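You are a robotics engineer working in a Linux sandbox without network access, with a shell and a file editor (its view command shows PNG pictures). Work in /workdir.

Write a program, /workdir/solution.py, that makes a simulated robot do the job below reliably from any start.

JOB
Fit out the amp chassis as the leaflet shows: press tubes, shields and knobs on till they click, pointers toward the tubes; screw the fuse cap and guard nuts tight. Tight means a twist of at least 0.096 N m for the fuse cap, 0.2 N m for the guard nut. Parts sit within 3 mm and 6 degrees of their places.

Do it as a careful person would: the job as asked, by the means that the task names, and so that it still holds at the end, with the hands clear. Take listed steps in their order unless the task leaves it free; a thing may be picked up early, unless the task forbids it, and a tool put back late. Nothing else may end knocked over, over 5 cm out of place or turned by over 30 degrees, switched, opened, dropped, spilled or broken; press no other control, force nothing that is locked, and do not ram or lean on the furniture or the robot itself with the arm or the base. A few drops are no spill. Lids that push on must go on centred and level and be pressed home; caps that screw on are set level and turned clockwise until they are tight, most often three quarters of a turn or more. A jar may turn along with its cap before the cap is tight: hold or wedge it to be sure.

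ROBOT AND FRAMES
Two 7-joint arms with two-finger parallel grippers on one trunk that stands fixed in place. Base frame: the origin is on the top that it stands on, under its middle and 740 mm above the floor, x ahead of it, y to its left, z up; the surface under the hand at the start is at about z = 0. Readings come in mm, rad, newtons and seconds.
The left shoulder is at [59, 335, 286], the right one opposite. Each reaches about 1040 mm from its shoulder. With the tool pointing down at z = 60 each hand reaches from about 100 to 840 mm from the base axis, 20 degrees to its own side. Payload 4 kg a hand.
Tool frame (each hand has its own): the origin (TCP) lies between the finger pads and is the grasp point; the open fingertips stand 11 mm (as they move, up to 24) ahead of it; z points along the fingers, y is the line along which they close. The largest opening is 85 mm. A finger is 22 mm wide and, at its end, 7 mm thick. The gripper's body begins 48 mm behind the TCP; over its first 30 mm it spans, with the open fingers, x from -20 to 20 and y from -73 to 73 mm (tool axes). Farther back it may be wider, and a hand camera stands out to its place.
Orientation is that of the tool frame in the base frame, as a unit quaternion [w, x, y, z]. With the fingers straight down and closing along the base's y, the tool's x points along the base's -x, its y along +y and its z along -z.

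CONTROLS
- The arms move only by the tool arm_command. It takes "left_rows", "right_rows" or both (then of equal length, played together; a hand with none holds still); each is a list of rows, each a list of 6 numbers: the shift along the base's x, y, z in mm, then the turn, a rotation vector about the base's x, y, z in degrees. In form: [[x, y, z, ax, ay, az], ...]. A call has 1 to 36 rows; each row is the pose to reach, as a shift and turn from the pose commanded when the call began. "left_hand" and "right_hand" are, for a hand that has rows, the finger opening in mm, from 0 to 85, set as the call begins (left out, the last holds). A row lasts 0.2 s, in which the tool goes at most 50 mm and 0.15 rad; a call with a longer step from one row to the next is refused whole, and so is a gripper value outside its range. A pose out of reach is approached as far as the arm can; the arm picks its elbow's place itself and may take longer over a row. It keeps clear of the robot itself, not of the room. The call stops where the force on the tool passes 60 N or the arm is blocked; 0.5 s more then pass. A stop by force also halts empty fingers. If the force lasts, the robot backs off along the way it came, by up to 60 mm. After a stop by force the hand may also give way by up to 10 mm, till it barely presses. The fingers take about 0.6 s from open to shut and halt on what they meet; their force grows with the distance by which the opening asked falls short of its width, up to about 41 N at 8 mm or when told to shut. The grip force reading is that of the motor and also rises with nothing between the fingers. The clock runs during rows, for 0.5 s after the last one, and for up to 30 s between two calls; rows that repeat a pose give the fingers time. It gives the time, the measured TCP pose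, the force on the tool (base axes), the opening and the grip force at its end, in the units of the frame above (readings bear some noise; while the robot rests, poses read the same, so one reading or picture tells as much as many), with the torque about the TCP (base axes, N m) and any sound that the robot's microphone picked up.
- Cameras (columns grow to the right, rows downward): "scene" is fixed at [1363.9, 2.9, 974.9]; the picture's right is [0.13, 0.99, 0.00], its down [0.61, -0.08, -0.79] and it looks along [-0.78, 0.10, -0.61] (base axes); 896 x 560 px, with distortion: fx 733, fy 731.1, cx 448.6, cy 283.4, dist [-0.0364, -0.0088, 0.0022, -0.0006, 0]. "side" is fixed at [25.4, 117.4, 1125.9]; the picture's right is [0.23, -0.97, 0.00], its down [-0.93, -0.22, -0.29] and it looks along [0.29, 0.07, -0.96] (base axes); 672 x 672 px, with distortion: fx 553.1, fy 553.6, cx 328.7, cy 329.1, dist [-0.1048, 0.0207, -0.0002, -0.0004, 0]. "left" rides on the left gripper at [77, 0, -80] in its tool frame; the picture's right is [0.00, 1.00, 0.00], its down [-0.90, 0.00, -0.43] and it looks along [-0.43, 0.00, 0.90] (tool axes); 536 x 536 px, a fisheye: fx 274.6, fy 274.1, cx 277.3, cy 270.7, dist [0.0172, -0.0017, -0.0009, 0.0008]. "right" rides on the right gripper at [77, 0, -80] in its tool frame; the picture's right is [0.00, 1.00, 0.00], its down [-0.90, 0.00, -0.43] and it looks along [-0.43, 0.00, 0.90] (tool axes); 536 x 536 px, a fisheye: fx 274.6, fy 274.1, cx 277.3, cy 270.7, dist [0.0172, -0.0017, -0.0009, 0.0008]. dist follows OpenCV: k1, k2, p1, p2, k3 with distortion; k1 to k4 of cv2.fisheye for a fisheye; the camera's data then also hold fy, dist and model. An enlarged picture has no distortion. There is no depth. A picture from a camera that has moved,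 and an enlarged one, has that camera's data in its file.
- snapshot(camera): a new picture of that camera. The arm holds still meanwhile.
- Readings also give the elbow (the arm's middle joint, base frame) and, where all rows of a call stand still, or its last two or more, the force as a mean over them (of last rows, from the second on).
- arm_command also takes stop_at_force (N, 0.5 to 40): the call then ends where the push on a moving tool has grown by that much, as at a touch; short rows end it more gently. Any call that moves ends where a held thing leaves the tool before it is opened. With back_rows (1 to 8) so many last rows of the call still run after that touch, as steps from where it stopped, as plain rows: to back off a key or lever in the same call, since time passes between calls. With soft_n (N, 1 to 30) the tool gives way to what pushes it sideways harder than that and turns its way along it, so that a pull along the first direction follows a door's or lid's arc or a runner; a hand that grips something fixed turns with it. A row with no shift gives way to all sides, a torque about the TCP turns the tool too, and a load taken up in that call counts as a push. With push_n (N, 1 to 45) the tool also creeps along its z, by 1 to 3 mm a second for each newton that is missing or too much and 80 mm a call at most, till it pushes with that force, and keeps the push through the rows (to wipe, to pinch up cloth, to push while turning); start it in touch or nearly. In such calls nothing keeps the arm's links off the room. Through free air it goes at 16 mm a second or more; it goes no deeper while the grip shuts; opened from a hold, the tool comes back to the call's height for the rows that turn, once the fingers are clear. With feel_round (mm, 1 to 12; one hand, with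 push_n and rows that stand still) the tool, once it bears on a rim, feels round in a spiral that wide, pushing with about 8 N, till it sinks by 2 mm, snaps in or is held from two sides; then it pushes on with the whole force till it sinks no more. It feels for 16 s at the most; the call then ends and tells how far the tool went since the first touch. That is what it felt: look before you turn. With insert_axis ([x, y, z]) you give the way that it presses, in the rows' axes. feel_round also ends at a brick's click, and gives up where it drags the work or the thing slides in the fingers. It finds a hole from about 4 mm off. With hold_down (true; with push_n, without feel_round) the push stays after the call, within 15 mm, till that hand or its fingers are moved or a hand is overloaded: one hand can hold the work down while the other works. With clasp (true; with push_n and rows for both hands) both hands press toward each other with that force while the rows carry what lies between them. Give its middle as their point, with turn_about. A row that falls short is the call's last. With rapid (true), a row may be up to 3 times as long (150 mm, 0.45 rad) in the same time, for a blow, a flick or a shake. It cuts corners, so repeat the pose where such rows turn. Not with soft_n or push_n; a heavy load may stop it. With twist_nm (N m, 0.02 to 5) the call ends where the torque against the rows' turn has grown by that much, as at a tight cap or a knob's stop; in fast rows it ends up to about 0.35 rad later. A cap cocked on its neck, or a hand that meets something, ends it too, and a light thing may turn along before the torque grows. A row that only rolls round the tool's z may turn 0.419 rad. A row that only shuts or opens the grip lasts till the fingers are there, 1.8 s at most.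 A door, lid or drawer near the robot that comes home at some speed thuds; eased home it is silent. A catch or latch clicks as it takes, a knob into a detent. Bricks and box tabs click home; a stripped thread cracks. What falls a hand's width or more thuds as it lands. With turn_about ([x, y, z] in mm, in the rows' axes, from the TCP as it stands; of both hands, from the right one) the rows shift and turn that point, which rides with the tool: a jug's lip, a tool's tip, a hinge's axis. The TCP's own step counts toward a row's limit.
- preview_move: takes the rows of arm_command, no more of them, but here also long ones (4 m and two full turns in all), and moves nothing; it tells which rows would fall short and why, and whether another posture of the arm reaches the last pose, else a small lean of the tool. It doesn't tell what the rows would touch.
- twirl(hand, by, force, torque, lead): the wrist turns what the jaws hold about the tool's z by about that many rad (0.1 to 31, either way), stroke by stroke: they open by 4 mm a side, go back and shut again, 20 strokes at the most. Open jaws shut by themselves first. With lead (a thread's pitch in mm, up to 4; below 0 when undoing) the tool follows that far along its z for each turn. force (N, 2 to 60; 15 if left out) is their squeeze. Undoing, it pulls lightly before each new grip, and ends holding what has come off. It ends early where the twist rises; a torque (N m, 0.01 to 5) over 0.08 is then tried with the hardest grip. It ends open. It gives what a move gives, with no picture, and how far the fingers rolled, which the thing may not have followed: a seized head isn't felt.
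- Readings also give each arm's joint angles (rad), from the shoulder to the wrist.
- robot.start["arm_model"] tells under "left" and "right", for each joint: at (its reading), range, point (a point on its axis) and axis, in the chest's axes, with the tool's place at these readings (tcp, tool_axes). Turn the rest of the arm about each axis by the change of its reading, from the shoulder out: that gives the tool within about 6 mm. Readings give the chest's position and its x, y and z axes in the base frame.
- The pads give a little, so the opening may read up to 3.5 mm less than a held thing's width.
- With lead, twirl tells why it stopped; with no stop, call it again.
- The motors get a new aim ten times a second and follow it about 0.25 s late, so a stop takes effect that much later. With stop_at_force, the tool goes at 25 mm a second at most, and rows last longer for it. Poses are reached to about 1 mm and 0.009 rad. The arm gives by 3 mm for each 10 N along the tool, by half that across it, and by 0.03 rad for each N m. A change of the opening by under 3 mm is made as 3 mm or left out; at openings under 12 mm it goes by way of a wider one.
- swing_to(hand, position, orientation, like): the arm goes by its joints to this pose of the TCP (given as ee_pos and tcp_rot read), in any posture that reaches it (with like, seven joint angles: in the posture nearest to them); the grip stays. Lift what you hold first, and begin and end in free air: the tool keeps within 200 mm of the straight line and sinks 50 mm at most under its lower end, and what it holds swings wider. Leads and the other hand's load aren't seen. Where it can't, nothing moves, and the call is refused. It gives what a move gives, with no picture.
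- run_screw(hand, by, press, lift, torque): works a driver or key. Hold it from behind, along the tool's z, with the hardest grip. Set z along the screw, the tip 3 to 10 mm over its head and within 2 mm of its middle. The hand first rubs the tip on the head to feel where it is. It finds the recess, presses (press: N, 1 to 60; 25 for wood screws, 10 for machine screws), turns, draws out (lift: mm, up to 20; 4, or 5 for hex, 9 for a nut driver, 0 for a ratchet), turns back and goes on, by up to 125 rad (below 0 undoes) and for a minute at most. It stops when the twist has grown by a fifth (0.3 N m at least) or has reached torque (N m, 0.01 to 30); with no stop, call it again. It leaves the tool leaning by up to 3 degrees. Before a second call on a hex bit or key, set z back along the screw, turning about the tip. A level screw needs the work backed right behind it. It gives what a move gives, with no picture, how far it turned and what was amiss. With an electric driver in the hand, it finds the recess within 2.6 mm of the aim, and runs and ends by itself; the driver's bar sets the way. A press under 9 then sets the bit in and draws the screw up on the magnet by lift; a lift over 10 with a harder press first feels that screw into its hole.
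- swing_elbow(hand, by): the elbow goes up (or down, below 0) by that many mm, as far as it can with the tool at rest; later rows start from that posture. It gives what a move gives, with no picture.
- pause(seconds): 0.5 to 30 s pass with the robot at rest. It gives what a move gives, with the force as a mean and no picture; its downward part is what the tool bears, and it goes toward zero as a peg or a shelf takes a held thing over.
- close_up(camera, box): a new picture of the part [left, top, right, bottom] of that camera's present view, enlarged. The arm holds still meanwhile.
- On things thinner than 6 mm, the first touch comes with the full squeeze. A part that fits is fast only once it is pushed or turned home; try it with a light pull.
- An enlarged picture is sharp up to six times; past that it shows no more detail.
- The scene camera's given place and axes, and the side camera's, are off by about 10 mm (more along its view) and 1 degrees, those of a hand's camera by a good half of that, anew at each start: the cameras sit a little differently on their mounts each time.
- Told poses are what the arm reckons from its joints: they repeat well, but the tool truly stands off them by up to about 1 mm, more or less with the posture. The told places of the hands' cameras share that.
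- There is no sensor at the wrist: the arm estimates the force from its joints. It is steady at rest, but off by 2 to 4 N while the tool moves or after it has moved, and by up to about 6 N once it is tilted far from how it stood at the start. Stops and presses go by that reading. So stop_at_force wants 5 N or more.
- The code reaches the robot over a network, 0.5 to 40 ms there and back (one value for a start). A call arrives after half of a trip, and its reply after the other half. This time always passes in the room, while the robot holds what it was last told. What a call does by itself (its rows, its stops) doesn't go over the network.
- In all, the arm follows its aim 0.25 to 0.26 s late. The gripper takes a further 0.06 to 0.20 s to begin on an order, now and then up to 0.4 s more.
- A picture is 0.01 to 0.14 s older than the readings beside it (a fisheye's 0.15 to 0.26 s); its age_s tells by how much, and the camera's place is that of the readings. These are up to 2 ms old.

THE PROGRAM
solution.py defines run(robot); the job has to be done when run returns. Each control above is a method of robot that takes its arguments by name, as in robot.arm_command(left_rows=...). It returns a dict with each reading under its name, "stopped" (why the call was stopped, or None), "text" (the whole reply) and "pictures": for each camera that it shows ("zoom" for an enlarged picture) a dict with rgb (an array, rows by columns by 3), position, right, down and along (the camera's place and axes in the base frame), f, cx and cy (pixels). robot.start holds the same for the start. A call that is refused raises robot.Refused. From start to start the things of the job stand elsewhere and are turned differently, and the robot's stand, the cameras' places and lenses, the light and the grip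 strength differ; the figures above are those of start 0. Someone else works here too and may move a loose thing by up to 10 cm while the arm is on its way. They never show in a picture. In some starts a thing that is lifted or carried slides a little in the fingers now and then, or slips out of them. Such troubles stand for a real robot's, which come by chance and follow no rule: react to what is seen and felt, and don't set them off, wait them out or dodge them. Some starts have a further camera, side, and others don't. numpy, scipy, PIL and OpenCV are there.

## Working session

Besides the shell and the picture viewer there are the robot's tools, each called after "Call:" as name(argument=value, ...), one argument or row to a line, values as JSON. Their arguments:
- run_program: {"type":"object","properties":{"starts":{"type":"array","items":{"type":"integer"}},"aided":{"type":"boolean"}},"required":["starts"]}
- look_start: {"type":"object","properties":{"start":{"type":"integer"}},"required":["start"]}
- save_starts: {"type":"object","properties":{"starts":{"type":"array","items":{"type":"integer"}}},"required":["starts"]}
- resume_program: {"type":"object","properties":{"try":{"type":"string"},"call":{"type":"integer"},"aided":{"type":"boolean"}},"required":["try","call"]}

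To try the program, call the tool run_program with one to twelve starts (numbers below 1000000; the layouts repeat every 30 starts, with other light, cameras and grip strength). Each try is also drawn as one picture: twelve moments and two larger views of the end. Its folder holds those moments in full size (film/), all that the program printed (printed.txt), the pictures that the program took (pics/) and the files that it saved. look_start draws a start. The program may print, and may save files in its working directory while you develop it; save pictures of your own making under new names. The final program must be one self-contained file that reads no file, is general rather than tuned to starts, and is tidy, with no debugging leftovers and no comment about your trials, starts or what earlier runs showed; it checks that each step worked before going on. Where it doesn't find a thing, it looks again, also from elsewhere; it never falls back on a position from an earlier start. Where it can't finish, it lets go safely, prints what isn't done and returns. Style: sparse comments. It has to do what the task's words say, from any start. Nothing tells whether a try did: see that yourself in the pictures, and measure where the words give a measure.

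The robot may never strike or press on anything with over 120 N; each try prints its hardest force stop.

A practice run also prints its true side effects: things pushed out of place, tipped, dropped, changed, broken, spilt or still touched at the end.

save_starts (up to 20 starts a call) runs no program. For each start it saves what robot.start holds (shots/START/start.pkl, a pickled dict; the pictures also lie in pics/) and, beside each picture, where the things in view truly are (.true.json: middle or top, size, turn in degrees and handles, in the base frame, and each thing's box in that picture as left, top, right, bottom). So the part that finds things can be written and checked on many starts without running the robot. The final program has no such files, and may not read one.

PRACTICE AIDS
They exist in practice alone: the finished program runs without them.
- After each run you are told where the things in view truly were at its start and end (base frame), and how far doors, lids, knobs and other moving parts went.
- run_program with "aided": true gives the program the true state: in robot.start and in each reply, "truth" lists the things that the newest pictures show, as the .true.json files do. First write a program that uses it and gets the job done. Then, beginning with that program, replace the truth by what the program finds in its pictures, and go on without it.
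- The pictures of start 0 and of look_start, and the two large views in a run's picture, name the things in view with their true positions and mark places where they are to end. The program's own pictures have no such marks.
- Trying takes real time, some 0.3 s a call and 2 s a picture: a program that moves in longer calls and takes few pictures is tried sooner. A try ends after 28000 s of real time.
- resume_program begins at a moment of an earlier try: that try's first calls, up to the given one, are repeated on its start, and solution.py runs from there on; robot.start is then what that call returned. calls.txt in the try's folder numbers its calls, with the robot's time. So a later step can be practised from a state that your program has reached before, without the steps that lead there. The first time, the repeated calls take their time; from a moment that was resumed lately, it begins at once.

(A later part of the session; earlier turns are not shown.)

```bash
cd /workdir; cat dev/p6_plan.py
```

```text
# ---------------------------------------------------------------- plans

# In the leaflet's order: places on the chassis, then heights of the part's foot: when it is home, where it rests before
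# it is pressed or screwed, where it may catch on a ledge, and from where it is lowered; last, the tool's greatest slant.
Seat = collections.namedtuple("Seat", "places home rest ledge over slant")
SEATS = {"power tube": Seat(OCTALS[1::-1], 55.5, 56.5, 66, 84, 62), "rectifier": Seat(OCTALS[2:], 55.5, 56.5, 66, 84, 62),
         "guard": Seat(OCTALS[1:2], 54.5, 54.5, 68, 175, 0), "guard nut": Seat(STUDS, 56.5, 62.5, 74, 90, 45),
         "preamp tube": Seat(COLLARS, 55.5, 56.5, 66, 88, 62), "shield": Seat(COLLARS, 55, 56, 70, 130, 62),
         "fuse": Seat([HOLDER], 63, 63, 72, 90, 62), "fuse cap": Seat([HOLDER], 68.5, 71.5, 77.5, 100, 52),
         "knob": Seat(SHAFTS, 58.5, 59.5, 69, 86, 30)}
THREADED, CLICKING, TIGHT = ("guard nut", "fuse cap"), ("power tube", "rectifier", "preamp tube", "shield", "knob"), 0.21

# Where the pads may close: lowest and highest point along the axis, width, cost, and turns about the axis.
BANDS = {"power tube": [(39, 80, 29.5, 0, [0]), (14, 36, 32.6, 1, [0])],
         "rectifier": [(52, 78, 37.6, 0, [0]), (14, 37, 32.6, 1, [0])],
         "preamp tube": [(9, 47, 21, 0, [0])], "shield": [(16, 60, 31.5, 0, [0]), (1, 18, 32, 2, [0])],
         "guard nut": [(7, 13, 25, 0, [0]), (2, 9, 25, 2, [0])],
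         "fuse cap": [(4, 23, 24.4, 0, [0])], "fuse": [(18, 32, 6, 0, [0])], "guard": [(99, 115, 46, 0, [90])],
         "knob": [(14, 21, 11.2, 0, [0, 180]), (2, 12, 23, 1, [0, 25, -25, 180, 155, 205]), (6, 21, 32, 3, [90, 270])]}

PLAY, SHAKY = 8, 10

# A hold is a part's pose in the tool frame.
Hold = collections.namedtuple("Hold", "pose width slant cost")
Grasp = collections.namedtuple("Grasp", "cost hold tool opening")
Plan = collections.namedtuple("Plan", "cost arm part grasp onward")


class Goal:
    """The poses of a part that will do, and how far it is lowered to them."""

    def __init__(self, poses, rise=30, slant=180, screwed=False):
        self.poses, self.rise, self.slant, self.screwed, self.ways = poses, rise, slant, screwed, {}

    def rolled(self, T, degrees):
        """The pose turned clockwise about the upright through the goal."""
        middle = self.poses[0, :3, 3]
        return frame(middle, turn(UP, -degrees)) @ frame(-middle) @ T


def backed(T, by):
    return T @ frame((0, 0, -by))


def lifted(T, by):
    return frame((0, 0, by)) @ T


def tilt(T):
    return angle(T[..., :3, 2], -UP)


def spins(step):
    return np.array([flat_frame(0, 0, yaw) for yaw in range(0, 360, step)])


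def symmetries(kind):
    return spins({"knob": 360, "guard": 180, "guard nut": 6}.get(kind, 15))


def hand_gap(poses, width, things):
    """The least gap between the gripper and the things, for each tool pose."""
    balls = hand_balls(round(min(width, 85)))
    return clearance(balls[:, :3] @ poses[..., :3, :3].swapaxes(-1, -2) + poses[..., None, :3, 3], balls[:, 3], things, 8)


@functools.cache
def holds(kind):
    """Ways to hold a part: by its sides, with the tool at a slant to its axis, or by its ends."""
    out, part = [], Thing(kind, np.eye(4))
    slants = [0] + [s * k for k in (15, 30, 38, 45, 52, 60, 75, 90, 110, 135, 150, 165) for s in (-1, 1)] * (kind != "guard")
    for low, high, width, extra, turns in BANDS[kind]:
        heights, end = np.linspace(low, high, 30), tip(width)
        levels = np.linspace(low + 4, high - 4, int((high - low) / 14) + 2 - (high - low < 11))
        for slant, depth, level, yaw in itertools.product(slants, (3.5, 7, 13), levels, turns):
            R = turn((0, 1, 0), slant) @ DOWN @ turn(UP, yaw)
            # A squat part that is upside down is taken with the low corner of the pads.
            aside = -6 * np.sign(slant) * (kind in SMALL and abs(slant) > 140)
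            T = frame(vec(aside, 0, end - depth) - R @ (3 * (kind == "knob" and yaw % 180 == 90), 0, level), R)
            x, _, z = apply(T, heights[:, None] * UP).T
            touch = heights[(np.abs(x) < 10) & (z < end - 1.5) & (z > end - 36)]
            if len(touch) and np.ptp(touch) > min(11, 0.55 * (high - low)):
                short = 1 - min(1, np.ptp(touch) / min(24, high - low))
                uneven = abs(touch.mean() - part.high[2] * 0.6) / 40 + min(abs(slant), 30) / (15 if kind in SMALL else 60)
                out.append(Hold(T, width, abs(slant), extra + 2 * short + uneven))
    for side, level in itertools.product((-1, 1), (29, 26, 22)) if kind == "fuse" else ():
        R = turn((0, 1, 0), 60 * side) @ DOWN
        out.append(Hold(frame(vec(-11 * side, 0, tip(6)) - R @ (1.9 * side, 0, level), R), 6, 60, 9 - level / 8))
    if part.high[2] < 70:
        for depth, aside, yaw in itertools.product((4, 8, 14), (0, -4, 4, -8, 8), range(0, 360, 45) if kind == "knob" else (0, 7.5)):
            R = turn((1, 0, 0), 90) @ turn(UP, yaw)
            T = frame(vec(aside, 0, tip(part.high[2]) - depth) - R @ part.middle, R)
            out.append(Hold(T, part.high[2], 180, 2.5 + abs(aside) / 6 + 3 / depth + SHAKY * (kind == "preamp tube")))
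    return [hold for hold in out if hand_gap(inv(hold.pose)[None], hold.width + 1, [part])[0] > -1.2]


def grasps(part, things, shaky=False):
    """Tool poses that hold the part and keep clear of the things, the best first."""
    pose = part.pose if part.kind in ("knob", "guard") else axis_frame(part.pose[:3, 3], part.axis)
    turned, out = pose @ symmetries(part.kind), []
    # A knob that has tumbled turns into line as the pads close on it.
    if part.kind == "knob" and part.axis[2] < 0.5 and abs(pose[2, 0]) < 0.35:
        turned = np.array([pose, nudged(pose, np.r_[0, 0, 0, np.cross(UP, pose[:3, 0]) * pose[2, 0]], part.middle)])
    for width, group in itertools.groupby((h for h in holds(part.kind) if shaky or h.cost < SHAKY), lambda hold: hold.width):
        group = list(group)
        T = turned @ np.array([inv(hold.pose) for hold in group])[:, None]
        which, _ = keep = np.nonzero((tilt(T) < 57) & (np.abs(T[..., 2, 1]) < 0.55) & (backed(T, -tip(width))[..., 2, 3] > 1))
        T = T[keep]
        shut = hand_gap(T, width, things)
        which, T, shut = which[shut > 1], T[shut > 1], shut[shut > 1]
        for margin, extra in ((14, 0), (6, 0.8)):
            gap = np.minimum(shut, hand_gap(T, width + margin, things))
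            cost = extra + 0.5 * np.maximum(0, 4 - gap) + 2 * np.abs(T[:, 2, 1]) + tilt(T) / 80
            out += [Grasp(c + group[k].cost, group[k], t, width + margin) for c, k, t, g in zip(cost, which, T, gap) if g > 1]
            which, T, shut = which[gap < 3], T[gap < 3], shut[gap < 3]
    return sorted(out, key=lambda grasp: grasp.cost)


def picking(arm, grasp, things, onward=None):
    """The posture from which the arm makes the grasp, best near the one that it goes on to, and its cost."""
    T = grasp.tool
    q, cost = arm.posture([backed(T, 60), T, lifted(T, 70)], things, onward)
    for move, width in ((backed, grasp.opening), (lifted, grasp.hold.width)):
        if q is None or hand_gap(np.array([move(T, by) for by in (6, 15, 30, 45, 60)]), width, things).min() < 0.8:
            return None, np.inf
    return q, cost


def placing(arm, hold, goal, things, least=1.5):
    """The cost, tool pose and first posture with which the arm best lowers a held part to the goal and lets go."""
    T = goal.poses @ inv(hold.pose)
    cost = tilt(T) / 80 + angle(goal.poses[:, :3, 2], goal.poses[0, :3, 2]) / 10
    room = np.where((tilt(T) < 68) & arm.kin.spans(T), 8.0, -9)
    moves = [(lifted, goal.rise * k / 4, 0) for k in range(5)] + [(backed, by, PLAY) for by in (0, 12, 25, 60)]
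    for move, by, wider in moves + [(goal.rolled, by, PLAY) for by in (20, -20)] * goal.screwed:
        if (ok := room > least).any():
            room[ok] = np.minimum(room[ok], hand_gap(move(T[ok], by), hold.width + wider, things))
    cost, options = cost + 0.3 * (8 - room), []
    for k in [k for k in np.argsort(cost) if room[k] > least][:24]:
        after = [goal.rolled(T[k], by) for by in (25, 0, -25)] if goal.screwed else [backed(T[k], 60)]
        q, effort = arm.posture([lifted(T[k], goal.rise), T[k], *after], things)
        options.append((cost[k] + effort, T[k], q))
    return min(options, key=lambda option: option[0], default=(np.inf, None, None))


def best_plan(arms, part, options, goal, things, enough=12):
    """The arm and the grasp that best take the part to the goal, or None."""
    plans, tries = [], collections.Counter()
    for grasp, arm in itertools.product(options, arms):
        hold, key = grasp.hold, (arm, id(grasp.hold))
        if hold.slant > goal.slant or tries[key] > 24 or goal.ways.get(key, [0])[0] == np.inf or not arm.kin.spans(grasp.tool):
            continue
        if tilt(goal.poses @ inv(hold.pose)).min() > 68:
            continue
        tries[key] += 1
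        around = things + arm.other.aside
        if picking(arm, grasp, around)[1] < np.inf:
            cost, _, onward = goal.ways[key] = goal.ways.get(key) or placing(arm, hold, goal, around)
            if cost < np.inf:
                cost += picking(arm, grasp, around, onward)[1]
                plans.append(Plan(grasp.cost + 0.6 * cost + 0.8 * arm.misses, arm, part, grasp, onward))
        if len(plans) == enough or tries.total() > (120 if plans else 800):
            break
    return min(plans, key=lambda plan: plan.cost, default=None)


def free_spots(near, radius, arms, things):
    """Flat and open places on the table or the felt: some near a point, then some within easy reach of both arms."""
    x, y = next(t for t in things if t.kind == "chassis").pose[:2, 3]
    P = np.array(list(itertools.product(np.arange(130, x + 260, 20), np.arange(y - 480, y + 481, 20), (0, 8))))
    probe = np.vstack([ring(radius * s, 12) for s in (0.3, 0.65, 1)])
    for height, wanted in ((3, 1), (-1.5, -1)):
        gap = np.min([t.distance(P[:, None] + probe + height * UP, 5) for t in things], 0)
        P = P[(wanted * gap > 1).all(1)]
    room = np.min([t.distance(P + 110 * UP, 120) for t in things], 0)
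    strain = np.array([np.maximum(0, np.abs(norm(P - arm.kin.shoulder * (1, 1, 0)) - 440) - 130) / 40 for arm in arms])
    spots = []
    for cost, count in ((norm(P - near) / 150 + strain.min(0), 3), (norm(P - near) / 400 + 2 * strain.max(0), 6)):
        for p in P[np.argsort(cost - room / 20)]:
            spots += [p] * (len(spots) < count and all(norm(p - other) > 90 for other in spots))
    return spots


def rests(part, arms, things):
    """Goals for putting a part down: standing if it can stand, else lying, best with its top toward a shoulder."""
    length, radius = part.high[2], part.high[1]
    spots = free_spots(part.middle, max(length / 2, radius) + 22, arms, things)
    # A squat part rights itself when it is let go at a lean.
    leans = [frame((0, 0, up), turn(axis, lean)) for lean, up in ((20, 4.5), (35, 14)) for axis in ring(1, 8)] * (part.kind in SMALL)
    if part.kind in STANDING:
        yield from (Goal(np.vstack([frame(p) @ spins(15) @ lean for lean in (np.eye(4), *leans)])) for p in spots)
    for aside, (x, y, z) in itertools.product((0, 50, -50, 100, -100), spots * (part.kind != "guard")):
        heading = np.degrees(np.arctan2(335 * np.sign(y) - y, 59 - x)) + aside
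        lying = flat_frame(x, y, heading, z) @ frame((-length / 2, 0, radius), turn((0, 1, 0), 90)) @ spins(15)
        yield Goal(np.vstack([lying, lifted(lying, 9 if part.kind in SMALL else 3)]))


def as_it_is(part, arms, things):
    """Goals for putting a part down the way up that it is."""
    lowest = apply(part.pose, part.skin())[:, 2].min()
    spots = free_spots(part.middle, max(part.high[2] / 2, part.high[1]) + 22, arms, things)
    return (Goal(frame(p) @ spins(15) @ shifted(part.pose, -vec(*part.middle[:2], lowest))) for p in spots)


def pushes(part, way, length):
    """First tool poses and strokes with which shut fingers move the part: from behind, or rolling it by its top."""
    skin, across = apply(part.pose, part.skin()), np.cross(UP, way)
    rear = skin[skin @ way < (skin @ way).min() + 4].mean(0)
    rear += way * ((skin - rear) @ way).min()
    leans = (0, 14, -14, 28, -28)
    for lean, pitch, aside, yaw in itertools.product(leans, leans, (0, 5, -5, 10, -10), (0, 90, 180, 270)):
        room = 17 if yaw % 180 else 14
        point = vec(*rear[:2], max(rear[2] - 5, 3) + np.hypot(lean, pitch) / 5) - room * way + aside * across
        T = tool_frame(point, turn(way, lean) @ turn(across, pitch) @ -UP, turn(UP, yaw) @ way)
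        yield abs(aside) / 4 + np.hypot(lean, pitch) / 24, backed(T, tip(0)), way * (length + room - 11), False
    if length < 20 and abs(part.axis[2]) < 0.2 and abs(part.axis @ way) < 0.3:
        for lean, facing in itertools.product(leans, (1, -1)):
            T = tool_frame(part.middle + UP * (part.high[1] + 2.5 + abs(lean) / 8) - 8 * way, turn(way, lean) @ -UP, facing * across)
            yield 1.5 + abs(lean) / 24, backed(T, tip(0)), 2 * length * way, True


def best_push(arms, part, things, yielding, before):
    """An arm, its first posture, and a push that takes the part to where it can be grasped; longer after pushes before."""
    skin, firm = apply(part.pose, part.skin()), [t for t in things if t not in yielding]
    if clearance(np.array([[part.middle, part.pose[:3, 3]]]), 0, firm)[0] < -2.5:
        return None
    wall = min((t for t in firm if t.kind != "table"), key=lambda t: t.distance(skin).min())
    lines = [part.axis, np.cross(part.axis, UP)] if part.axis[2] < 0.5 else []
    lines += [w for w in wall.pose[:3, :2].T if all(4 < angle(w, line) < 176 for line in lines)]
    for length, line, sense in itertools.product(np.roll((15, 30, 50, 75, 105, 140, 180), -before), lines, (1, -1)):
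        way, steps = sense * unit(line * (1, 1, 0)), np.linspace(0, 1, length // 8 + 2)
        swept = skin + length * steps[:, None, None] * way
        hit = [t for t in things if t.distance(swept).min() < min(t.distance(skin).min(), 0) - 2]
        if any(t in firm for t in hit):
            continue
        costs, starts, strokes, rolls = map(np.array, zip(*pushes(part, way, length)))
        room = np.full(len(starts), 4.0)
        for by, s, near in [(by, 0, [part, *things]) for by in (0, 10, 25, 45)] + [(0, s, firm) for s in steps]:
            T = backed(starts, by)
            T[:, :3, 3] += s * strokes
            room[room > 1] = np.minimum(room[room > 1], hand_gap(T[room > 1], 0, near))
        order = [k for k in np.argsort(costs - room) if room[k] > 1][:40]
        staying = [t for t in things if t not in hit]
        after = grasps(Thing(part.kind, shifted(part.pose, length * way)), staying)[:60] if order else []
        if sum(picking(arm, grasp, staying + arm.other.aside)[1] < np.inf for grasp in after for arm in arms) < 4:
            continue
        for k, arm in itertools.product(order, arms):
            end = shifted(starts[k], strokes[k])
            q = arm.posture([backed(starts[k], 60), starts[k], end, backed(end, 60)], things + arm.other.aside)[0]
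            if q is not None:
                return arm, q, starts[k], strokes[k], rolls[k]
    return None
```

```bash
cd /workdir; cat dev/p3_world.py; cat dev/patch.py; cat dev/x3.py
```

```text
# ---------------------------------------------------------------- things

def box(x0, x1, y0, y1, z0, z1):
    return (x0 + x1) / 2, (y0 + y1) / 2, (z0 + z1) / 2, (x1 - x0) / 2, (y1 - y0) / 2, (z1 - z0) / 2, 0


def post(z0, z1, r, x=0, y=0):
    return x, y, (z0 + z1) / 2, 0, 0, (z1 - z0) / 2, r


def ring(r, n, z=0.0, x=0.0, y=0.0):
    a = np.arange(n) * 2 * np.pi / n
    return np.column_stack([x + r * np.cos(a), y + r * np.sin(a), np.full(n, z)])


def lathe(*profile, at=(0, 0)):
    return np.vstack([ring(r, 24, z, *at) for z, r in profile])


def plate(x0, x1, y0, y1, z):
    corners = np.array([(x0, y0, z), (x1, y0, z), (x1, y1, z), (x0, y1, z)], float)
    return np.linspace(corners, np.roll(corners, 1, 0), 12, endpoint=False).reshape(-1, 3)


DECK = 54
OCTALS, COLLARS = [(58, 114), (58, 62), (58, 10)], [(-16, 45), (-16, 105), (-16, 165)]
STUDS, SHAFTS, HOLDER = [(58, 184), (58, -60)], [(-78, -80), (-78, -15), (-78, 50)], (-72, -160)

# A part's frame has its origin in its foot and z toward its top; a knob points along x.
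# The leaflet's frame has z out of its face and x up the sheet.
SOLIDS = {
    "power tube": [post(0, 13, 10), post(13, 37, 16.5), post(37, 86, 15), post(86, 94, 10)],
    "rectifier": [post(0, 13, 10), post(13, 52, 16.5), post(52, 80, 19), post(80, 103, 13)],
    "preamp tube": [post(0, 6, 6.5), post(6, 51, 10.5), post(51, 59, 6)],
    "shield": [post(0, 62.5, 16)],
    "guard nut": [post(0, 4, 7.5), post(4, 13, 12.5)],
    "fuse cap": [post(0, 23, 12.2)],
    "fuse": [post(0, 32, 3)],
    "knob": [post(0, 12, 11.5), post(0, 15, 10), box(-13, 6, -5.6, 5.6, 12, 21), box(6, 19, -3.5, 3.5, 1, 21)],
    "guard": [box(-23, 23, -85, 85, 100, 115), box(-23, 23, 82, 85, 0, 115), box(-23, 23, -85, -82, 0, 115),
              box(-23, 23, 85, 138, 0, 2), box(-23, 23, -138, -85, 0, 2)],
    "chassis": [box(-105, 105, -210, 210, 0, DECK), box(18, 71, -198, -116, DECK, 129), box(-2, 91, -185, -129, DECK, 116),
                box(-30, -9, -97, -39, DECK, 105), box(-44, 5, -88, -48, DECK, 96),
                post(DECK, 68, 10, *HOLDER), post(68, 75, 6.5, *HOLDER),
                post(DECK, 64, 7, -72, -193), *[post(DECK, 68, 17, *s) for s in OCTALS],
                *[post(DECK, 72, 13, *s) for s in COLLARS], *[post(DECK, 74, 3, *s) for s in STUDS],
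                *[post(DECK, 70, 3, *s) for s in SHAFTS]],
    "tube tray": [box(-108, 108, -98, 98, 0, 8), box(-30, 88, -95, 95, 8, 24)],
    "parts tray": [box(-143, 143, -93, 93, 0, 8), post(8, 21, 9, 30, 65)],
    "cable tray": [box(-183, 183, -59, 59, 0, 8), box(-130, 130, -50, 50, 8, 13),
                   box(-172, -130, -55, 55, 8, 21), box(130, 172, -55, 55, 8, 21)],
    "bin": [box(-154, 154, -68, 68, 0, 100)],
    "leaflet": [box(-5, 305, -212, 212, -165, 0)],
    "table": [box(-2000, 2000, -2000, 2000, -100, 0)],
    "room": [box(-900, -330, -1500, 1500, 0, 1500), box(900, 1500, -1500, 1500, 0, 1500),
             box(-900, 1500, 950, 1500, 0, 1500), box(-900, 1500, -1500, -950, 0, 1500)],
    "unseen": [box(60, 900, -900, 900, 0, 135), box(470, 900, -900, 900, 0, 200), box(510, 900, -900, 900, 0, 285)],
    "trunk": [post(0, 100, 46, 5), box(-130, 45, -40, 40, 80, 140), box(-170, 0, -30, 30, 140, 700)],
}

POINTER = np.array([(x, s * y, 21) for x, y in ((-13, 5.3), (0, 5.6), (19, 1.2)) for s in (-1, 1)])

# What the network outlines of each thing: its layer, and points whose hull is the outline.
PIECES = {
    "power tube": [("power", lathe((13, 16.3), (37, 16.3), (80, 14.7), (90, 10), (94, 3))), ("foot", lathe((1, 10), (13, 10)))],
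    "rectifier": [("rectifier", lathe((13, 16.3), (66.5, 18.8), (76.5, 17), (93.5, 12), (99.5, 8), (103, 2))),
                  ("foot", lathe((1, 10), (13, 10)))],
    "preamp tube": [("preamp", lathe((6, 8), (8.5, 10.5), (46.5, 10.5), (51.5, 8), (55, 3))), ("foot", lathe((0, 6.5), (14, 6.5)))],
    "shield": [("shield", lathe((0, 15.7), (59, 15.7), (62.5, 14))), ("foot", lathe((0, 15.7), (13, 15.7))),
               ("top", lathe((62.5, 14)))],
    "guard nut": [("nut", lathe((4, 12.5), (13, 12.5))), ("foot", lathe((0, 7.5), (4, 7.5))), ("top", lathe((13, 12.5)))],
    "fuse cap": [("cap", lathe((0, 12), (23, 12.2))), ("foot", lathe((0, 12), (5, 12))), ("top", lathe((23, 11.5)))],
    "fuse": [("fuse", lathe((0, 3.2), (32, 3.2)))],
    "knob": [("knob", np.vstack([POINTER, POINTER[:4] - 9 * UP, POINTER[4:] - 20 * UP])), ("foot", lathe((0, 11.5), (12, 11.5))),
             ("top", POINTER)],
    "guard": [("guard", plate(-23, 23, -85, 85, 115)), ("flange", plate(-23, 23, 85, 138, 1.5)),
              ("flange", plate(-23, 23, -138, -85, 1.5))],
    "chassis": [("deck", plate(-105, 105, -210, 210, DECK)),
                *[("socket", lathe((56.2, 19.6), (68, 14), at=s)) for s in OCTALS],
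                *[("socket", lathe((55, 17.6), (72, 13), at=s)) for s in COLLARS],
                *[("socket", lathe((55, 9), (70, 5), at=s)) for s in SHAFTS],
                *[("socket", lathe((55, 4.5), (74, 4.5), at=s)) for s in STUDS],
                ("socket", lathe((55, 10), (66, 10), (75, 6.4), at=HOLDER))],
    "tube tray": [("felt", plate(-105, 105, -95, 95, 8)), ("block", plate(-30.3, 88.3, -95, 95, 23))],
    "parts tray": [("felt", plate(-140, 140, -90, 90, 8))],
    "cable tray": [("felt", plate(-180, 180, -56, 56, 8))],
    "bin": [("bin", plate(-151, 151, -64, 64, 83))],
    "leaflet": [("leaflet", plate(0, 301.5, -210.6, 210.6, 0))],
}
PARTS = {"power tube": 2, "rectifier": 1, "guard": 1, "guard nut": 2, "preamp tube": 3, "shield": 3, "fuse": 1, "fuse cap": 1, "knob": 3}
LAYERS = list(dict.fromkeys(layer for pieces in PIECES.values() for layer, _ in pieces)) + ["core"]
LEAFLET = frame((0, 0, 4.7), turn((0, 1, 0), -60.1))


class Thing:
    """Boxes and upright cylinders in a frame."""

    def __init__(self, kind, pose, solids=None):
        self.kind, self.pose = kind, pose
        self.solids = S = np.array(solids or SOLIDS[kind], float)
        half = S[:, 3:6] + S[:, 6:] * (1, 1, 0)
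        self.lows, self.highs = S[:, :3] - half, S[:, :3] + half
        self.low, self.high = self.lows.min(0), self.highs.max(0)

    @property
    def middle(self):
        return apply(self.pose, (0, 0, self.high[2] / 2))

    @property
    def axis(self):
        return self.pose[:3, 2]

    def bound(self, P):
        """The points in the thing's frame, and a lower bound on their distance."""
        L = (P - self.pose[:3, 3]) @ self.pose[:3, :3]
        out = np.maximum(self.low - L, L - self.high)
        return L, np.maximum(np.maximum(out[..., 0], out[..., 1]), out[..., 2])

    def distance(self, P, reach=90):
        """Signed distance of points, exact up to reach."""
        L, d = self.bound(P)
        near = d < reach
        if near.any():
            L, most = L[near], np.max(reach)
            S = self.solids[np.maximum(self.lows - L.max(0), L.min(0) - self.highs).max(1) < most, :, None]
            x, y, z = (np.abs(L[:, i] - S[:, i]) - S[:, 3 + i] for i in range(3))
            side = np.sqrt(np.maximum(x, 0) ** 2 + np.maximum(y, 0) ** 2) + np.minimum(np.maximum(x, y), 0) - S[:, 6]
            outside = np.sqrt(np.maximum(side, 0) ** 2 + np.maximum(z, 0) ** 2)
            d[near] = (outside + np.minimum(np.maximum(side, z), 0)).min(0, initial=most)
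        return d

    def skin(self):
        """Points on the surface, in the thing's frame."""
        out = []
        for x, y, z, a, b, c, r in self.solids:
            steps = [np.linspace(-h, h, int(h / 9) + 2) for h in (a, b, c)]
            flat = ring(r, 8) if r else list(itertools.product(*steps[:2]))
            out += [(x + p[0], y + p[1], z + h) for p in flat for h in steps[2]]
        return np.array(out)


def clearance(P, radii, things, reach=25):
    """The least gap between sets of balls and the things, exact up to reach."""
    gap = np.full(P.shape[:-2], float(reach))
    centre = P.mean(-2)
    size = (norm(P - centre[..., None, :]) + radii).max(-1)
    for thing in things:
        near = thing.bound(centre)[1] < size + reach
        if near.any():
            gap[near] = np.minimum(gap[near], (thing.distance(P[near], reach + radii) - radii).min(-1))
    return gap


def tip(width):
    """How far the fingertips stand ahead of the TCP."""
    return np.sqrt(57.5 ** 2 - (width / 2 - 5.7) ** 2) - 33


@functools.lru_cache(64)
def hand_balls(width):
    """The gripper as rows of x, y, z and radius in the tool frame."""
    w, t = width / 2, tip(width)
    finger = [(x, w + y, t - z, 0) for x in (-11, -4, 4, 11) for y in (0, 7.5) for z in (0, 6, 13, 21, 30)]
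    for a, b, x, r in (((w + 7, t - 12), (w + 7, t - 32), 6, 5.5), ((w + 14, t - 39), (w + 24, t - 47), 8, 8),
                       ((w + 24, t - 47), (53 + 0.24 * w, -62 - 0.56 * w), 8, 9), ((w + 4, t - 48), (13, -62), 12, 7.5)):
        finger += [(s * x, *p, r) for p in np.linspace(a, b, 3) for s in (-1, 1)]
    finger += [(0, 23, -68, 20), (0, 36, -88, 20), (-42, 5, -98.4, 14), (-42, 5, -108, 14), (58, 28, -155, 22)]
    body = [(0, 0, -68, 20), (80, 0, -94, 22), (80, 0, -104, 22), (50, 0, -112, 15), (58, 0, -155, 22),
            *[(*p, 12) for p in ring(28, 8, -111)], *[(0, 0, z, 42) for z in (-140, -170, -200)]]
    return np.vstack([finger, np.array(finger) * (1, -1, 1, 1), body])
import os,pickle,time,builtins,traceback,sys
np.set_printoptions(precision=1,suppress=True,linewidth=200)
_NAME={'power tube':'power tube','rectifier tube':'rectifier','preamp tube':'preamp tube','tube shield':'shield','guard nut':'guard nut','fuse cap':'fuse cap','fuse':'fuse','pointer knob':'knob','tube guard':'guard'}
class D: cell=None; shots=[]; n=0; truth=[]; f=None; extra=True; cpu=0; last=None
def log(*a):
    if D.f is None: D.f=open('log.txt','w'); os.makedirs('im',exist_ok=True)
    builtins.print(f"{D.n} {D.cell.now['t']:.0f}" if D.cell else '',*a,file=D.f,flush=True)
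def print(*a):
    log('!!',*a)
    if str(a[0]).startswith(('Not','All')): builtins.print(*a,D.cell.now['t'])
def versus(kind,T):
    c=apply(T,(3*(kind=='knob'),0,Thing(kind,T).high[2]/2)); L=[t for t in D.truth if _NAME.get(t['name'])==kind]; own=f'{c} t{angle(T[:3,2],UP):.1f}'
    if not L: return own
    t=min(L,key=lambda t:norm(c-t['centre'])); d=c-t['centre']
    if kind=='knob' and norm(d)>20: return own
    return own+f" err{d} dt{angle(T[:3,2],UP)-t['tilt']:.1f}"+(f" dyaw{(yaw_of(T)-t['yaw'])%180-90:.1f}" if kind in('knob','guard') else '')
_call=Cell.call
def call(s,name,**k):
    D.cell=s; cpu=time.process_time()-D.cpu
    try: r=_call(s,name,**k)
    except Trouble as e: log('REFUSED',name,e,np.array(k.get('like',0))); raise
    D.n+=1; D.truth=r.get('truth',D.truth); D.last=r; h=k.get('hand') or ('left' if 'left_rows' in k else 'right' if 'right_rows' in k else None)
    if h:
        arm=s.arms[HANDS.index(h)]; who=[f.name for f in traceback.extract_stack()[-14:-1] if f.name not in('call','through','line','swing','reach','travel','w','<genexpr>')][-2:]
        note=[l[:150] for l in r['text'].split('\n') if l.startswith(('heard','stopped','fingers','felt','feel','note','since'))]
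        if who[-1:]==['roll'] or who[:1]==['screw']: note.append(str([(t['centre'][2],t['yaw']) for t in D.truth if t['name'] in('guard nut','fuse cap') and norm(np.array(t['centre'])-arm.pose[:3,3])<40]))
        log('  ',name[:5],h[0],*who,arm.pose[:3,3],'d',arm.pose[:3,3]-(np.array(k['position'])+arm.bias if 'position' in k else arm.aim[:3,3]+k[h+'_rows'][-1][:3]),'F',arm.read('force'),f"Mz{arm.read('ft_torque')[2]:.2f} w{arm.width}",*note,'| '+versus(arm.held.kind,arm.load) if arm.held else '',f'cpu{cpu:.0f}' if cpu>3 else '')
        if k.get('feel_round') or name=='twirl': log('TEXT',[l for l in r['text'].split('\n') if not l.startswith(('left_','right_','t:','chest'))])
    D.cpu=time.process_time()
    return r
Cell.call=call
def keep(z,**k):
    c=D.cell; cv2.imwrite(f'im/{len(D.shots)}.jpg',z['rgb'][...,::-1],[cv2.IMWRITE_JPEG_QUALITY,96,cv2.IMWRITE_JPEG_SAMPLING_FACTOR,cv2.IMWRITE_JPEG_SAMPLING_FACTOR_444])
    D.shots.append(dict(k,f=z['f'],c=vec(z['cx'],z['cy'])-.5,call=D.n,t=c.now['t'],truth=D.truth,loose=[(p.kind,p.pose,getattr(p,'sureness',0)) for p in c.loose],done=list(c.done),held=[(a.held.kind,a.load,a.name) for a in c.arms if a.held],arms=[(a.pose,a.width,a.q) for a in c.arms]))
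    if len(D.shots)%10==0: dump()
def dump():
    c=D.cell; pickle.dump(dict(shots=D.shots,fixed={k:t.pose for k,t in c.fixed.items()},mount={a.name:a.mount for a in c.arms},shift={a.name:a.shift for a in c.arms}),open('shots.pkl','wb'))
_picture=Arm.picture
def picture(s,target,half=135):
    v=_picture(s,target,half); tag=[f.name for f in traceback.extract_stack()[-6:-1] if f.name not in('look','w','picture')][-1]
    keep(D.last['pictures']['zoom'],hand=s.name,tool=shifted(v.tool,-s.shift),w=s.width,tag=tag,target=np.array(target)); log('   pic',len(D.shots)-1,tag)
    return v
Arm.picture=picture
def scene(target,tag,half=70):
    S=D.cell.robot.start['pictures']['scene']; R=np.column_stack([S['right'],S['down'],S['along']]); X=(target+20*UP-S['position'])@R; u,v=(X[:2]/X[2]*S['f']+(S['cx'],S['cy'])).astype(int).tolist()
    z=D.cell.call('close_up',camera='scene',box=[u-half,v-half,u+half,v+half])['pictures']['zoom']
    keep(z,hand='scene',tool=frame(z['position'],Rotation.from_matrix(np.column_stack([z['right'],z['down'],z['along']])).as_matrix()),w=85,tag=tag,target=np.array(target))
def wrapped(owner,name,before=None,after=None):
    f=owner[name] if isinstance(owner,dict) else getattr(owner,name)
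    def w(*a,**k):
        if before: before(*a,**k)
        r=f(*a,**k)
        if after: after(r,*a,**k)
        return r
    owner.__setitem__(name,w) if isinstance(owner,dict) else setattr(owner,name,w)
G=globals()
wrapped(G,'install',lambda c,k,p:log('== install',k,p))
wrapped(G,'relocate',lambda c,p,*g:log('== relocate',p.kind),lambda r,*a:log('== relocated',r))
wrapped(G,'best_push',None,lambda r,a,p,*t:log('== push',p.kind,r and (r[0].name,r[2][:3,3],r[3],r[4])))
wrapped(G,'pick',lambda c,p:log(f'== pick {p.arm.name} slant{p.grasp.hold.slant} w{p.grasp.hold.width} open{p.grasp.opening} tilt{tilt(p.grasp.tool):.0f} cost{p.cost:.1f} hold',p.grasp.hold.pose[:3,3]))
wrapped(G,'screw',lambda c,p,*h:log('== screw',p.kind))
wrapped(G,'press_on_top',lambda c,p,h:log('== top',p.kind))
wrapped(Cell,'closer',None,lambda r,c,p:log('== closer',p.kind,p.middle,'->',r and f'{versus(r.kind,r.pose)} s{r.sureness:.2f}'))
wrapped(Cell,'survey',None,lambda r,c:log('== survey',c.chassis.pose[:2,3],yaw_of(c.chassis.pose),[a.shift for a in c.arms],*[f'\n     {p.kind} {versus(p.kind,p.pose)} s{p.sureness:.2f}' for p in c.loose]))
wrapped(G,'bring',None,lambda r,a,g:D.extra and a.picture(a.load[:3,3],150))
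_let_go=let_go
def let_go(arm,opening=None):
    part=arm.held; _let_go(arm,opening)
    if part and D.extra: arm.picture(part.middle,150)
wrapped(Cell,'check_seat',lambda c,h:log('== check',c.chassis.pose[:2,3]),lambda r,c,h:log('== checked',c.chassis.pose[:2,3]))
_carry=carry_out
def carry_out(c,step): return c.now['t']<4200 and _carry(c,step)
PATIENCE=1000
_run=run
def run(robot):
    try: _run(robot)
    except Exception: log(traceback.format_exc()); builtins.print(traceback.format_exc()[-600:])
    finally:
        if D.cell: dump()
        for t in D.truth: log('END',t['name'],t['centre'],t['tilt'],t['yaw'])
# recovery practice: drop each small part once on the way, and skip the tubes and shields
D.extra=False; D.drops=collections.Counter()
_insert=insert
def insert(cell,arm,kind,goal):
    rng,th=cell.rng,cell.things; key=kind,len(cell.done)
    if kind in SMALL and not D.drops[key]:
        D.drops[key]+=1
        for n in range(900):
            s=rng.uniform(.1,.9); zone=(1-s)*arm.pose[:3,3]+s*goal.poses[0,:3,3]+np.r_[rng.uniform(-40,40,2),0]; zone[2]=0
            while min(t.distance(zone[None])[0] for t in th)<1: zone[2]+=2
            R=turn(UP,rng.uniform(0,360))@turn(np.r_[rng.normal(size=2),0],rng.uniform(40-n/30,72))@DOWN; T=frame(zone+UP*rng.uniform(30,70),R)@frame(-apply(arm.in_hand,(0,0,10)))
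            if zone[2]<60 and hand_gap(T[None],50,th)[0]>7 and (q:=arm.posture([T],th+arm.other.aside)[0]) is not None and np.abs(q-arm.q).max()<1.4+n/100: break
        arm.travel(q); cell.lost,arm.held=Thing(kind,arm.load),None; arm.through([arm.aim]*6,50)
        raise Trouble(f'DROPPED {kind} at {cell.lost.middle}')
    _insert(cell,arm,kind,goal)
_carry2=_carry
def carry_out(c,step):
    if not D.drops: c.rng=np.random.default_rng(int(abs(c.arms[0].lens['f'])*1000))
    if step[0] in('power tube','rectifier','preamp tube','shield'): c.skipped=1; return True
    if c.now['t']<4300: log('X step',step,_carry2(c,step))
    return True
```

```bash
cd /workdir; cat dev/p4_arm.py
```

```text
# ---------------------------------------------------------------- arms

class Arm:
    """One arm with its gripper and camera: readings, moves, and ways that keep clear of the things."""

    def __init__(self, cell, name):
        self.cell, self.name = cell, name
        self.side = 1 if name == "left" else -1
        self.kin = Kinematics(cell.now["arm_model"][name], vec(*cell.now["chest position"]))
        self.lens = {k: cell.now["pictures"][name][k] for k in ("f", "cx", "cy")}
        self.mount, self.offsets, self.shift = MOUNT, [], np.zeros(3)
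        self.held = self.in_hand = self.gripped = None
        self.ordered, self.misses = self.told, 0
        x, y, z = self.kin.shoulder
        self.column = Thing("column", frame((x, y, 0)), [post(0, z - 100, 50), post(z - 100, z + 45, 62)])
        Q = self.kin.postures(frame((130, 700 * self.side, 400), turn(UP, 90 * self.side) @ DOWN), (-20, 20))[0]
        self.parked = min(Q, key=lambda q: self.kin.forward(q)[0][3, 0] - 100 * q[1] + norm(q - self.q))

    def read(self, key):
        return np.array(self.cell.now[self.name + "_" + key], float)

    @property
    def told(self):
        w, *xyz = self.read("tcp_rot")
        return frame(self.read("ee_pos"), Rotation.from_quat([*xyz, w]).as_matrix())

    @property
    def bias(self):
        return self.shift + (np.mean(self.offsets, 0) if self.offsets else 0)

    @property
    def pose(self):
        return shifted(self.told, self.bias)

    @property
    def aim(self):
        return shifted(self.ordered, self.bias)

    @property
    def q(self):
        return self.read("joint angles")

    @property
    def width(self):
        return float(self.read("width"))

    @property
    def load(self):
        return self.pose @ self.in_hand

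    def balls(self):
        rows = hand_balls(round(min(self.width, 85)))
        if self.held:
            P = apply(self.in_hand, self.held.skin())
            rows = np.vstack([rows, np.column_stack([P, np.zeros(len(P))])])
        return rows[:, :3], rows[:, 3]

    def as_things(self, q):
        P, _, R = self.kin.forward(q)
        links = [Thing("link", axis_frame(a, b - a), [post(-25, norm(b - a) + 50, 52)])
                 for a, b in ((self.kin.shoulder, P[3]), (P[3], P[5]))]
        hand = [box(-53, 98, -46, 46, -170, -76), box(-20, 20, -75, 75, -110, 25), post(-360, -100, 52)]
        shoulder = [post(-self.kin.shoulder[2], -100, 58), post(-100, 45, 78)]
        return [*links, Thing("hand", frame(P[7], R), hand), Thing("shoulder", frame(self.kin.shoulder), shoulder)]

    @property
    def other(self):
        return self.cell.arms[self.side > 0]

    def aside(self):
        return self.as_things(self.parked)

    def obstacles(self, skip=None):
        return self.cell.besides(skip) + self.other.as_things(self.other.q)

    def link_gap(self, Q, things):
        P = self.kin.forward(Q)[0]
        s = np.linspace(0, 1, 8)[:, None]
        wrist = P[..., 5:6, :] + (P[..., 7:, :] - P[..., 5:6, :]) * s[1:3]
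        links = [P[..., 3:4, :] + (P[..., k:k + 1, :] - P[..., 3:4, :]) * part for k, part in ((1, s[:5]), (5, s))]
        things = [t for t in things if t is not self.column]
        return clearance(np.concatenate([*links, wrist], -2), vec(64, 60, 54, 50, 50, 64, 60, 54, 48, 45, 45, 50, 54, 48, 44), things, 40)

    def gap(self, Q, things):
        """The least gap between the arm with its load and the things, for each posture."""
        (P, _, R), (B, radii) = self.kin.forward(Q), self.balls()
        return np.minimum(clearance(B @ R.swapaxes(-1, -2) + P[..., 7:, :], radii, things), self.link_gap(Q, things))

    def posture(self, poses, things, near=None):
        """The best posture at the first pose from which the tool can go on through the others, and its cost."""
        Q, swing = self.kin.postures(poses[0])
        if not len(Q) or not self.kin.spans(np.array(poses)).all():
            return None, np.inf
        slack, ok, follow = self.kin.slack(Q), np.ones(len(Q), bool), Q
        for T in poses[1:]:
            follow, reached = self.kin.track(follow, T)
            slack, ok = np.minimum(slack, self.kin.slack(follow)), ok & reached
        ok &= (slack > 0.1) & (Q[:, 1] > -0.5)
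        if ok.any():
            ok[ok] = np.minimum(self.link_gap(Q[ok], things), self.link_gap(follow[ok], things)) > 12
        if not ok.any():
            return None, np.inf
        away = np.abs(Q - (self.q if near is None else near))
        cost = 0.6 * swing + (0.25 if near is None else 0.5) * away.max(1) + 0.08 * away.sum(1) + 3 * np.maximum(0, 0.4 - slack)
        best = np.where(ok, cost, np.inf).argmin()
        return self.kin.track(Q[best], poses[0])[0], cost[best]

    def route(self, goal):
        """Postures, joined by straight lines in the joints, that lead to the goal, or None; trees grow from both ends."""
        things, ends, rng = self.obstacles(), np.array([self.q, goal]), self.cell.rng
        tight = self.gap(ends, things)

        def advance(a, b):
            Q = np.linspace(a, b, int(np.abs(b - a).sum() / 0.05) + 2)
            need = np.minimum((tight - 2 + 25 * np.abs(Q[:, None] - ends).sum(2)).min(1), 20)
            for k in range(1, len(Q), 24):
                blocked = self.gap(Q[k:k + 24], things) < need[k:k + 24]
                if blocked.any():
                    return Q[max(k + blocked.argmax() - 4, 0)]
            return b

        def moved(q, shift):
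            P, _, R = self.kin.forward(q)
            for s in (0.33, 0.67, 1):
                q = self.kin.track(q, frame(P[7] + shift * s, R))[0]
            return q

        trees = [[[q]] for q in ends]
        for k in range(600):
            own, other = trees[k % 2], trees[1 - k % 2]
            if k < 9:
                aim = moved(own[0][0], UP * (0, 60, 130, 220, 300)[(k + 1) // 2])
            elif k % 3 == 0:
                aim = moved(own[rng.integers(len(own))][-1], rng.normal((0, 0, 80), 80))
            else:
                aim = ends[0] + rng.random(7) * (ends[1] - ends[0]) + rng.normal(size=7) * min(k / 100, 1.5)
            aim = np.clip(aim, np.maximum(self.kin.low + 0.1, (-9, -0.6, -9, 0.5, -9, -9, -9)), self.kin.high - 0.1)
            way = min(own, key=lambda way: norm(way[-1] - aim))
            own.append(way := [*way, advance(way[-1], aim)])
            back = min(other, key=lambda back: norm(back[-1] - way[-1]))
            other.append(back := [*back, advance(back[-1], way[-1])])
            if back[-1] is way[-1]:
                way, short = (way + back[-2::-1])[::-1 if k % 2 else 1], [0]
                while (i := short[-1]) < len(way) - 1:
                    short.append(next(j for j in range(len(way) - 1, i, -1) if j == i + 1 or advance(way[i], way[j]) is way[j]))
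                return [way[i] for i in short[1:]]
        return None

    def reach(self, goal):
        """Go to a posture by a free way, found anew whenever the arm strays from it; whether the arm got there."""
        P, _, R = self.kin.forward(goal)
        for _ in range(4):
            if not (way := self.route(goal)):
                break
            all(self.swing(q) for q in way)
            now, _, turned = self.kin.forward(self.q)
            if (norm(now - P)[[3, 7]] < (90, 12)).all() and norm(rotvec(R.T @ turned)) < 0.1:
                return True
        return False

    def travel(self, goal):
        if goal is None or not self.reach(goal):
            raise Trouble(f"the {self.name} arm does not get there")

    def swing(self, goal):
        """Go straight by the joints, in as few calls as the robot takes; whether they end at the goal."""
        start, reply = self.q, None
        if np.abs(goal - start).max() < 0.01:
            return True
        P, _, R = self.kin.forward(np.linspace(start, goal, 13))
        path, end = P[:, 7], frame(P[-1, 7] - self.bias, R[-1])
        if norm(path - np.linspace(path[0], path[-1], 13)).max() < 160 and path[:, 2].min() > path[::12, 2].min() - 35:
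            *xyz, w = Rotation.from_matrix(R[-1]).as_quat()
            with contextlib.suppress(Trouble):
                reply = self.cell.call("swing_to", hand=self.name, position=end[:3, 3].tolist(), orientation=[w, *xyz], like=goal.tolist())
        if reply:
            self.moved(reply, end)
        elif np.abs(goal - start).max() > 0.15:
            return self.swing((start + goal) / 2) and self.swing(goal)
        else:
            self.line(shifted(end, self.bias))
        return np.abs(goal - self.q).max() < 0.3 and norm(self.pose[:3, 3] - path[-1]) < 12

    def moved(self, reply, end):
        """Note the pose that the arm is now told to hold, and see that its load is still there."""
        off = norm(end[:3, 3] - self.told[:3, 3]) - 3 - norm(self.read("force"))
        self.ordered = self.told if reply["stopped"] or off > 0 else end
        if self.held and (self.width < self.gripped - 3 or "left the tool" in reply["text"]):
            self.cell.lost, self.held = Thing(self.held.kind, self.load), None
            raise Trouble(f"the {self.cell.lost.kind} slipped out of the fingers")

    def through(self, poses, width=None, **options):
        """Move the tool through poses, one to a row; with a width, the fingers go there first. Whether it was stopped."""
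        now = self.aim
        rows = [np.r_[T[:3, 3] - now[:3, 3], np.degrees(rotvec(T[:3, :3] @ now[:3, :3].T))].tolist() for T in poses]
        if width is not None:
            rows, options[self.name + "_hand"] = [[0] * 6] * 3 * bool(rows) + (rows or [[0] * 6]), float(np.clip(width, 0, 85))
        reply = self.cell.call("arm_command", **{self.name + "_rows": rows}, **options)
        self.moved(reply, self.told if "push_n" in options else shifted([now, *poses][-1], -self.bias))
        return bool(reply["stopped"])

    def line(self, T, step=40, **options):
        now = self.aim
        n = min(int(max(norm(T[:3, 3] - now[:3, 3]) / step, norm(rotvec(T[:3, :3] @ now[:3, :3].T)) / 0.14)) + 1, 33)
        return self.through([blend(now, T, (k + 1) / n) for k in range(n)], **options)

    def grip(self, width):
        if abs(width - self.width) > 2:
            self.through([], width)

    def sink(self, tool):
        """Go down toward a pose till the tool or its load touches something; how far above the pose it stays."""
        for _ in range(2):
            if self.pose[2, 3] - tool[2, 3] < 1 or not self.line(tool, step=2, stop_at_force=6):
                break
        return self.pose[2, 3] - tool[2, 3]

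    def press(self, most):
        """Push straight down, harder and harder, till a click is heard; then ease off."""
        top, start = self.pose[2, 3], self.read("force")[2]
        for _ in range(int(most / 2.5)):
            if self.cell.clicked or self.read("force")[2] - start > most or self.pose[2, 3] < top - 7:
                break
            self.line(lifted(self.aim, -2.2), step=1.2)
        self.line(lifted(self.aim, self.pose[2, 3] - self.aim[2, 3]), step=5)

    def picture(self, target, half=135):
        """An enlarged picture round a point, half a box wide in the camera's pixels."""
        X = apply(inv(self.pose @ self.mount), target)
        middle = vec(self.lens["cx"], self.lens["cy"]) + self.lens["f"] * np.arctan2(norm(X[:2]), X[2]) * unit(X[:2])
        u, v = np.clip(middle, half + 50, 486 - half).astype(int).tolist()
        shot = self.cell.call("close_up", camera=self.name, box=[u - half, v - half, u + half, v + half])["pictures"]["zoom"]
        axes = Rotation.from_matrix(np.column_stack([shot["right"], shot["down"], shot["along"]])).as_matrix()
        tool = frame(shot["position"], axes) @ inv(MOUNT)
        self.offsets = self.offsets[-30:] + [tool[:3, 3] - self.told[:3, 3]]
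        return View(shot["rgb"], shot["f"], vec(shot["cx"], shot["cy"]), shifted(tool, self.shift), self.mount, X[2], self.width)

    def look(self, targets, distance, earlier=(), half=135):
        """Pictures of the points, each from a side unlike the ones before."""
        self.cell.make_way(self)
        views, things, (B, radii) = [], self.obstacles(), self.balls()
        choices = np.array(list(itertools.product(range(0, 360, 24), (-14, 2, 18), (0, 50, 120))), float)
        R = spin(2, np.radians(choices[:, 0])) @ spin(1, np.radians(choices[:, 1])) @ DOWN
        sight = R @ MOUNT[:3, :3] @ vec(0, np.sin(AIM), np.cos(AIM))
        for target in np.array(targets, float):
            eyes = target - sight * (distance + choices[:, 2:])
            places = eyes - R @ MOUNT[:3, 3]
            others = [t for t in things if t.distance(target[None]) > 4]
            hidden = clearance(target - sight[:, None] * np.arange(20, 200, 12)[:, None], 0, others) < 5
            cost = choices[:, 2] / 70 + 4 * hidden + angle(R[:, :, 0], self.pose[:3, 0]) / 200
            for view in [*earlier, *views]:
                cost += 3 * np.exp(-(angle(eyes - target, view.eye - target) / 24) ** 2)
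                cost += 0.4 * np.exp(-(angle(R[:, :, 0], view.tool[:3, 0]) / 40) ** 2)
            options = []
            for k in np.argsort(cost):
                if clearance((B @ R[k].T + places[k])[None], radii, things)[0] > 22:
                    q, effort = self.posture([frame(places[k], R[k])], things)
                    options += [(cost[k] + effort, q)] * (q is not None)
                if len(options) == 8:
                    break
            if any(self.reach(q) for _, q in sorted(options, key=lambda option: option[0])[:3]):
                views.append(self.picture(target, half))
        return views
```

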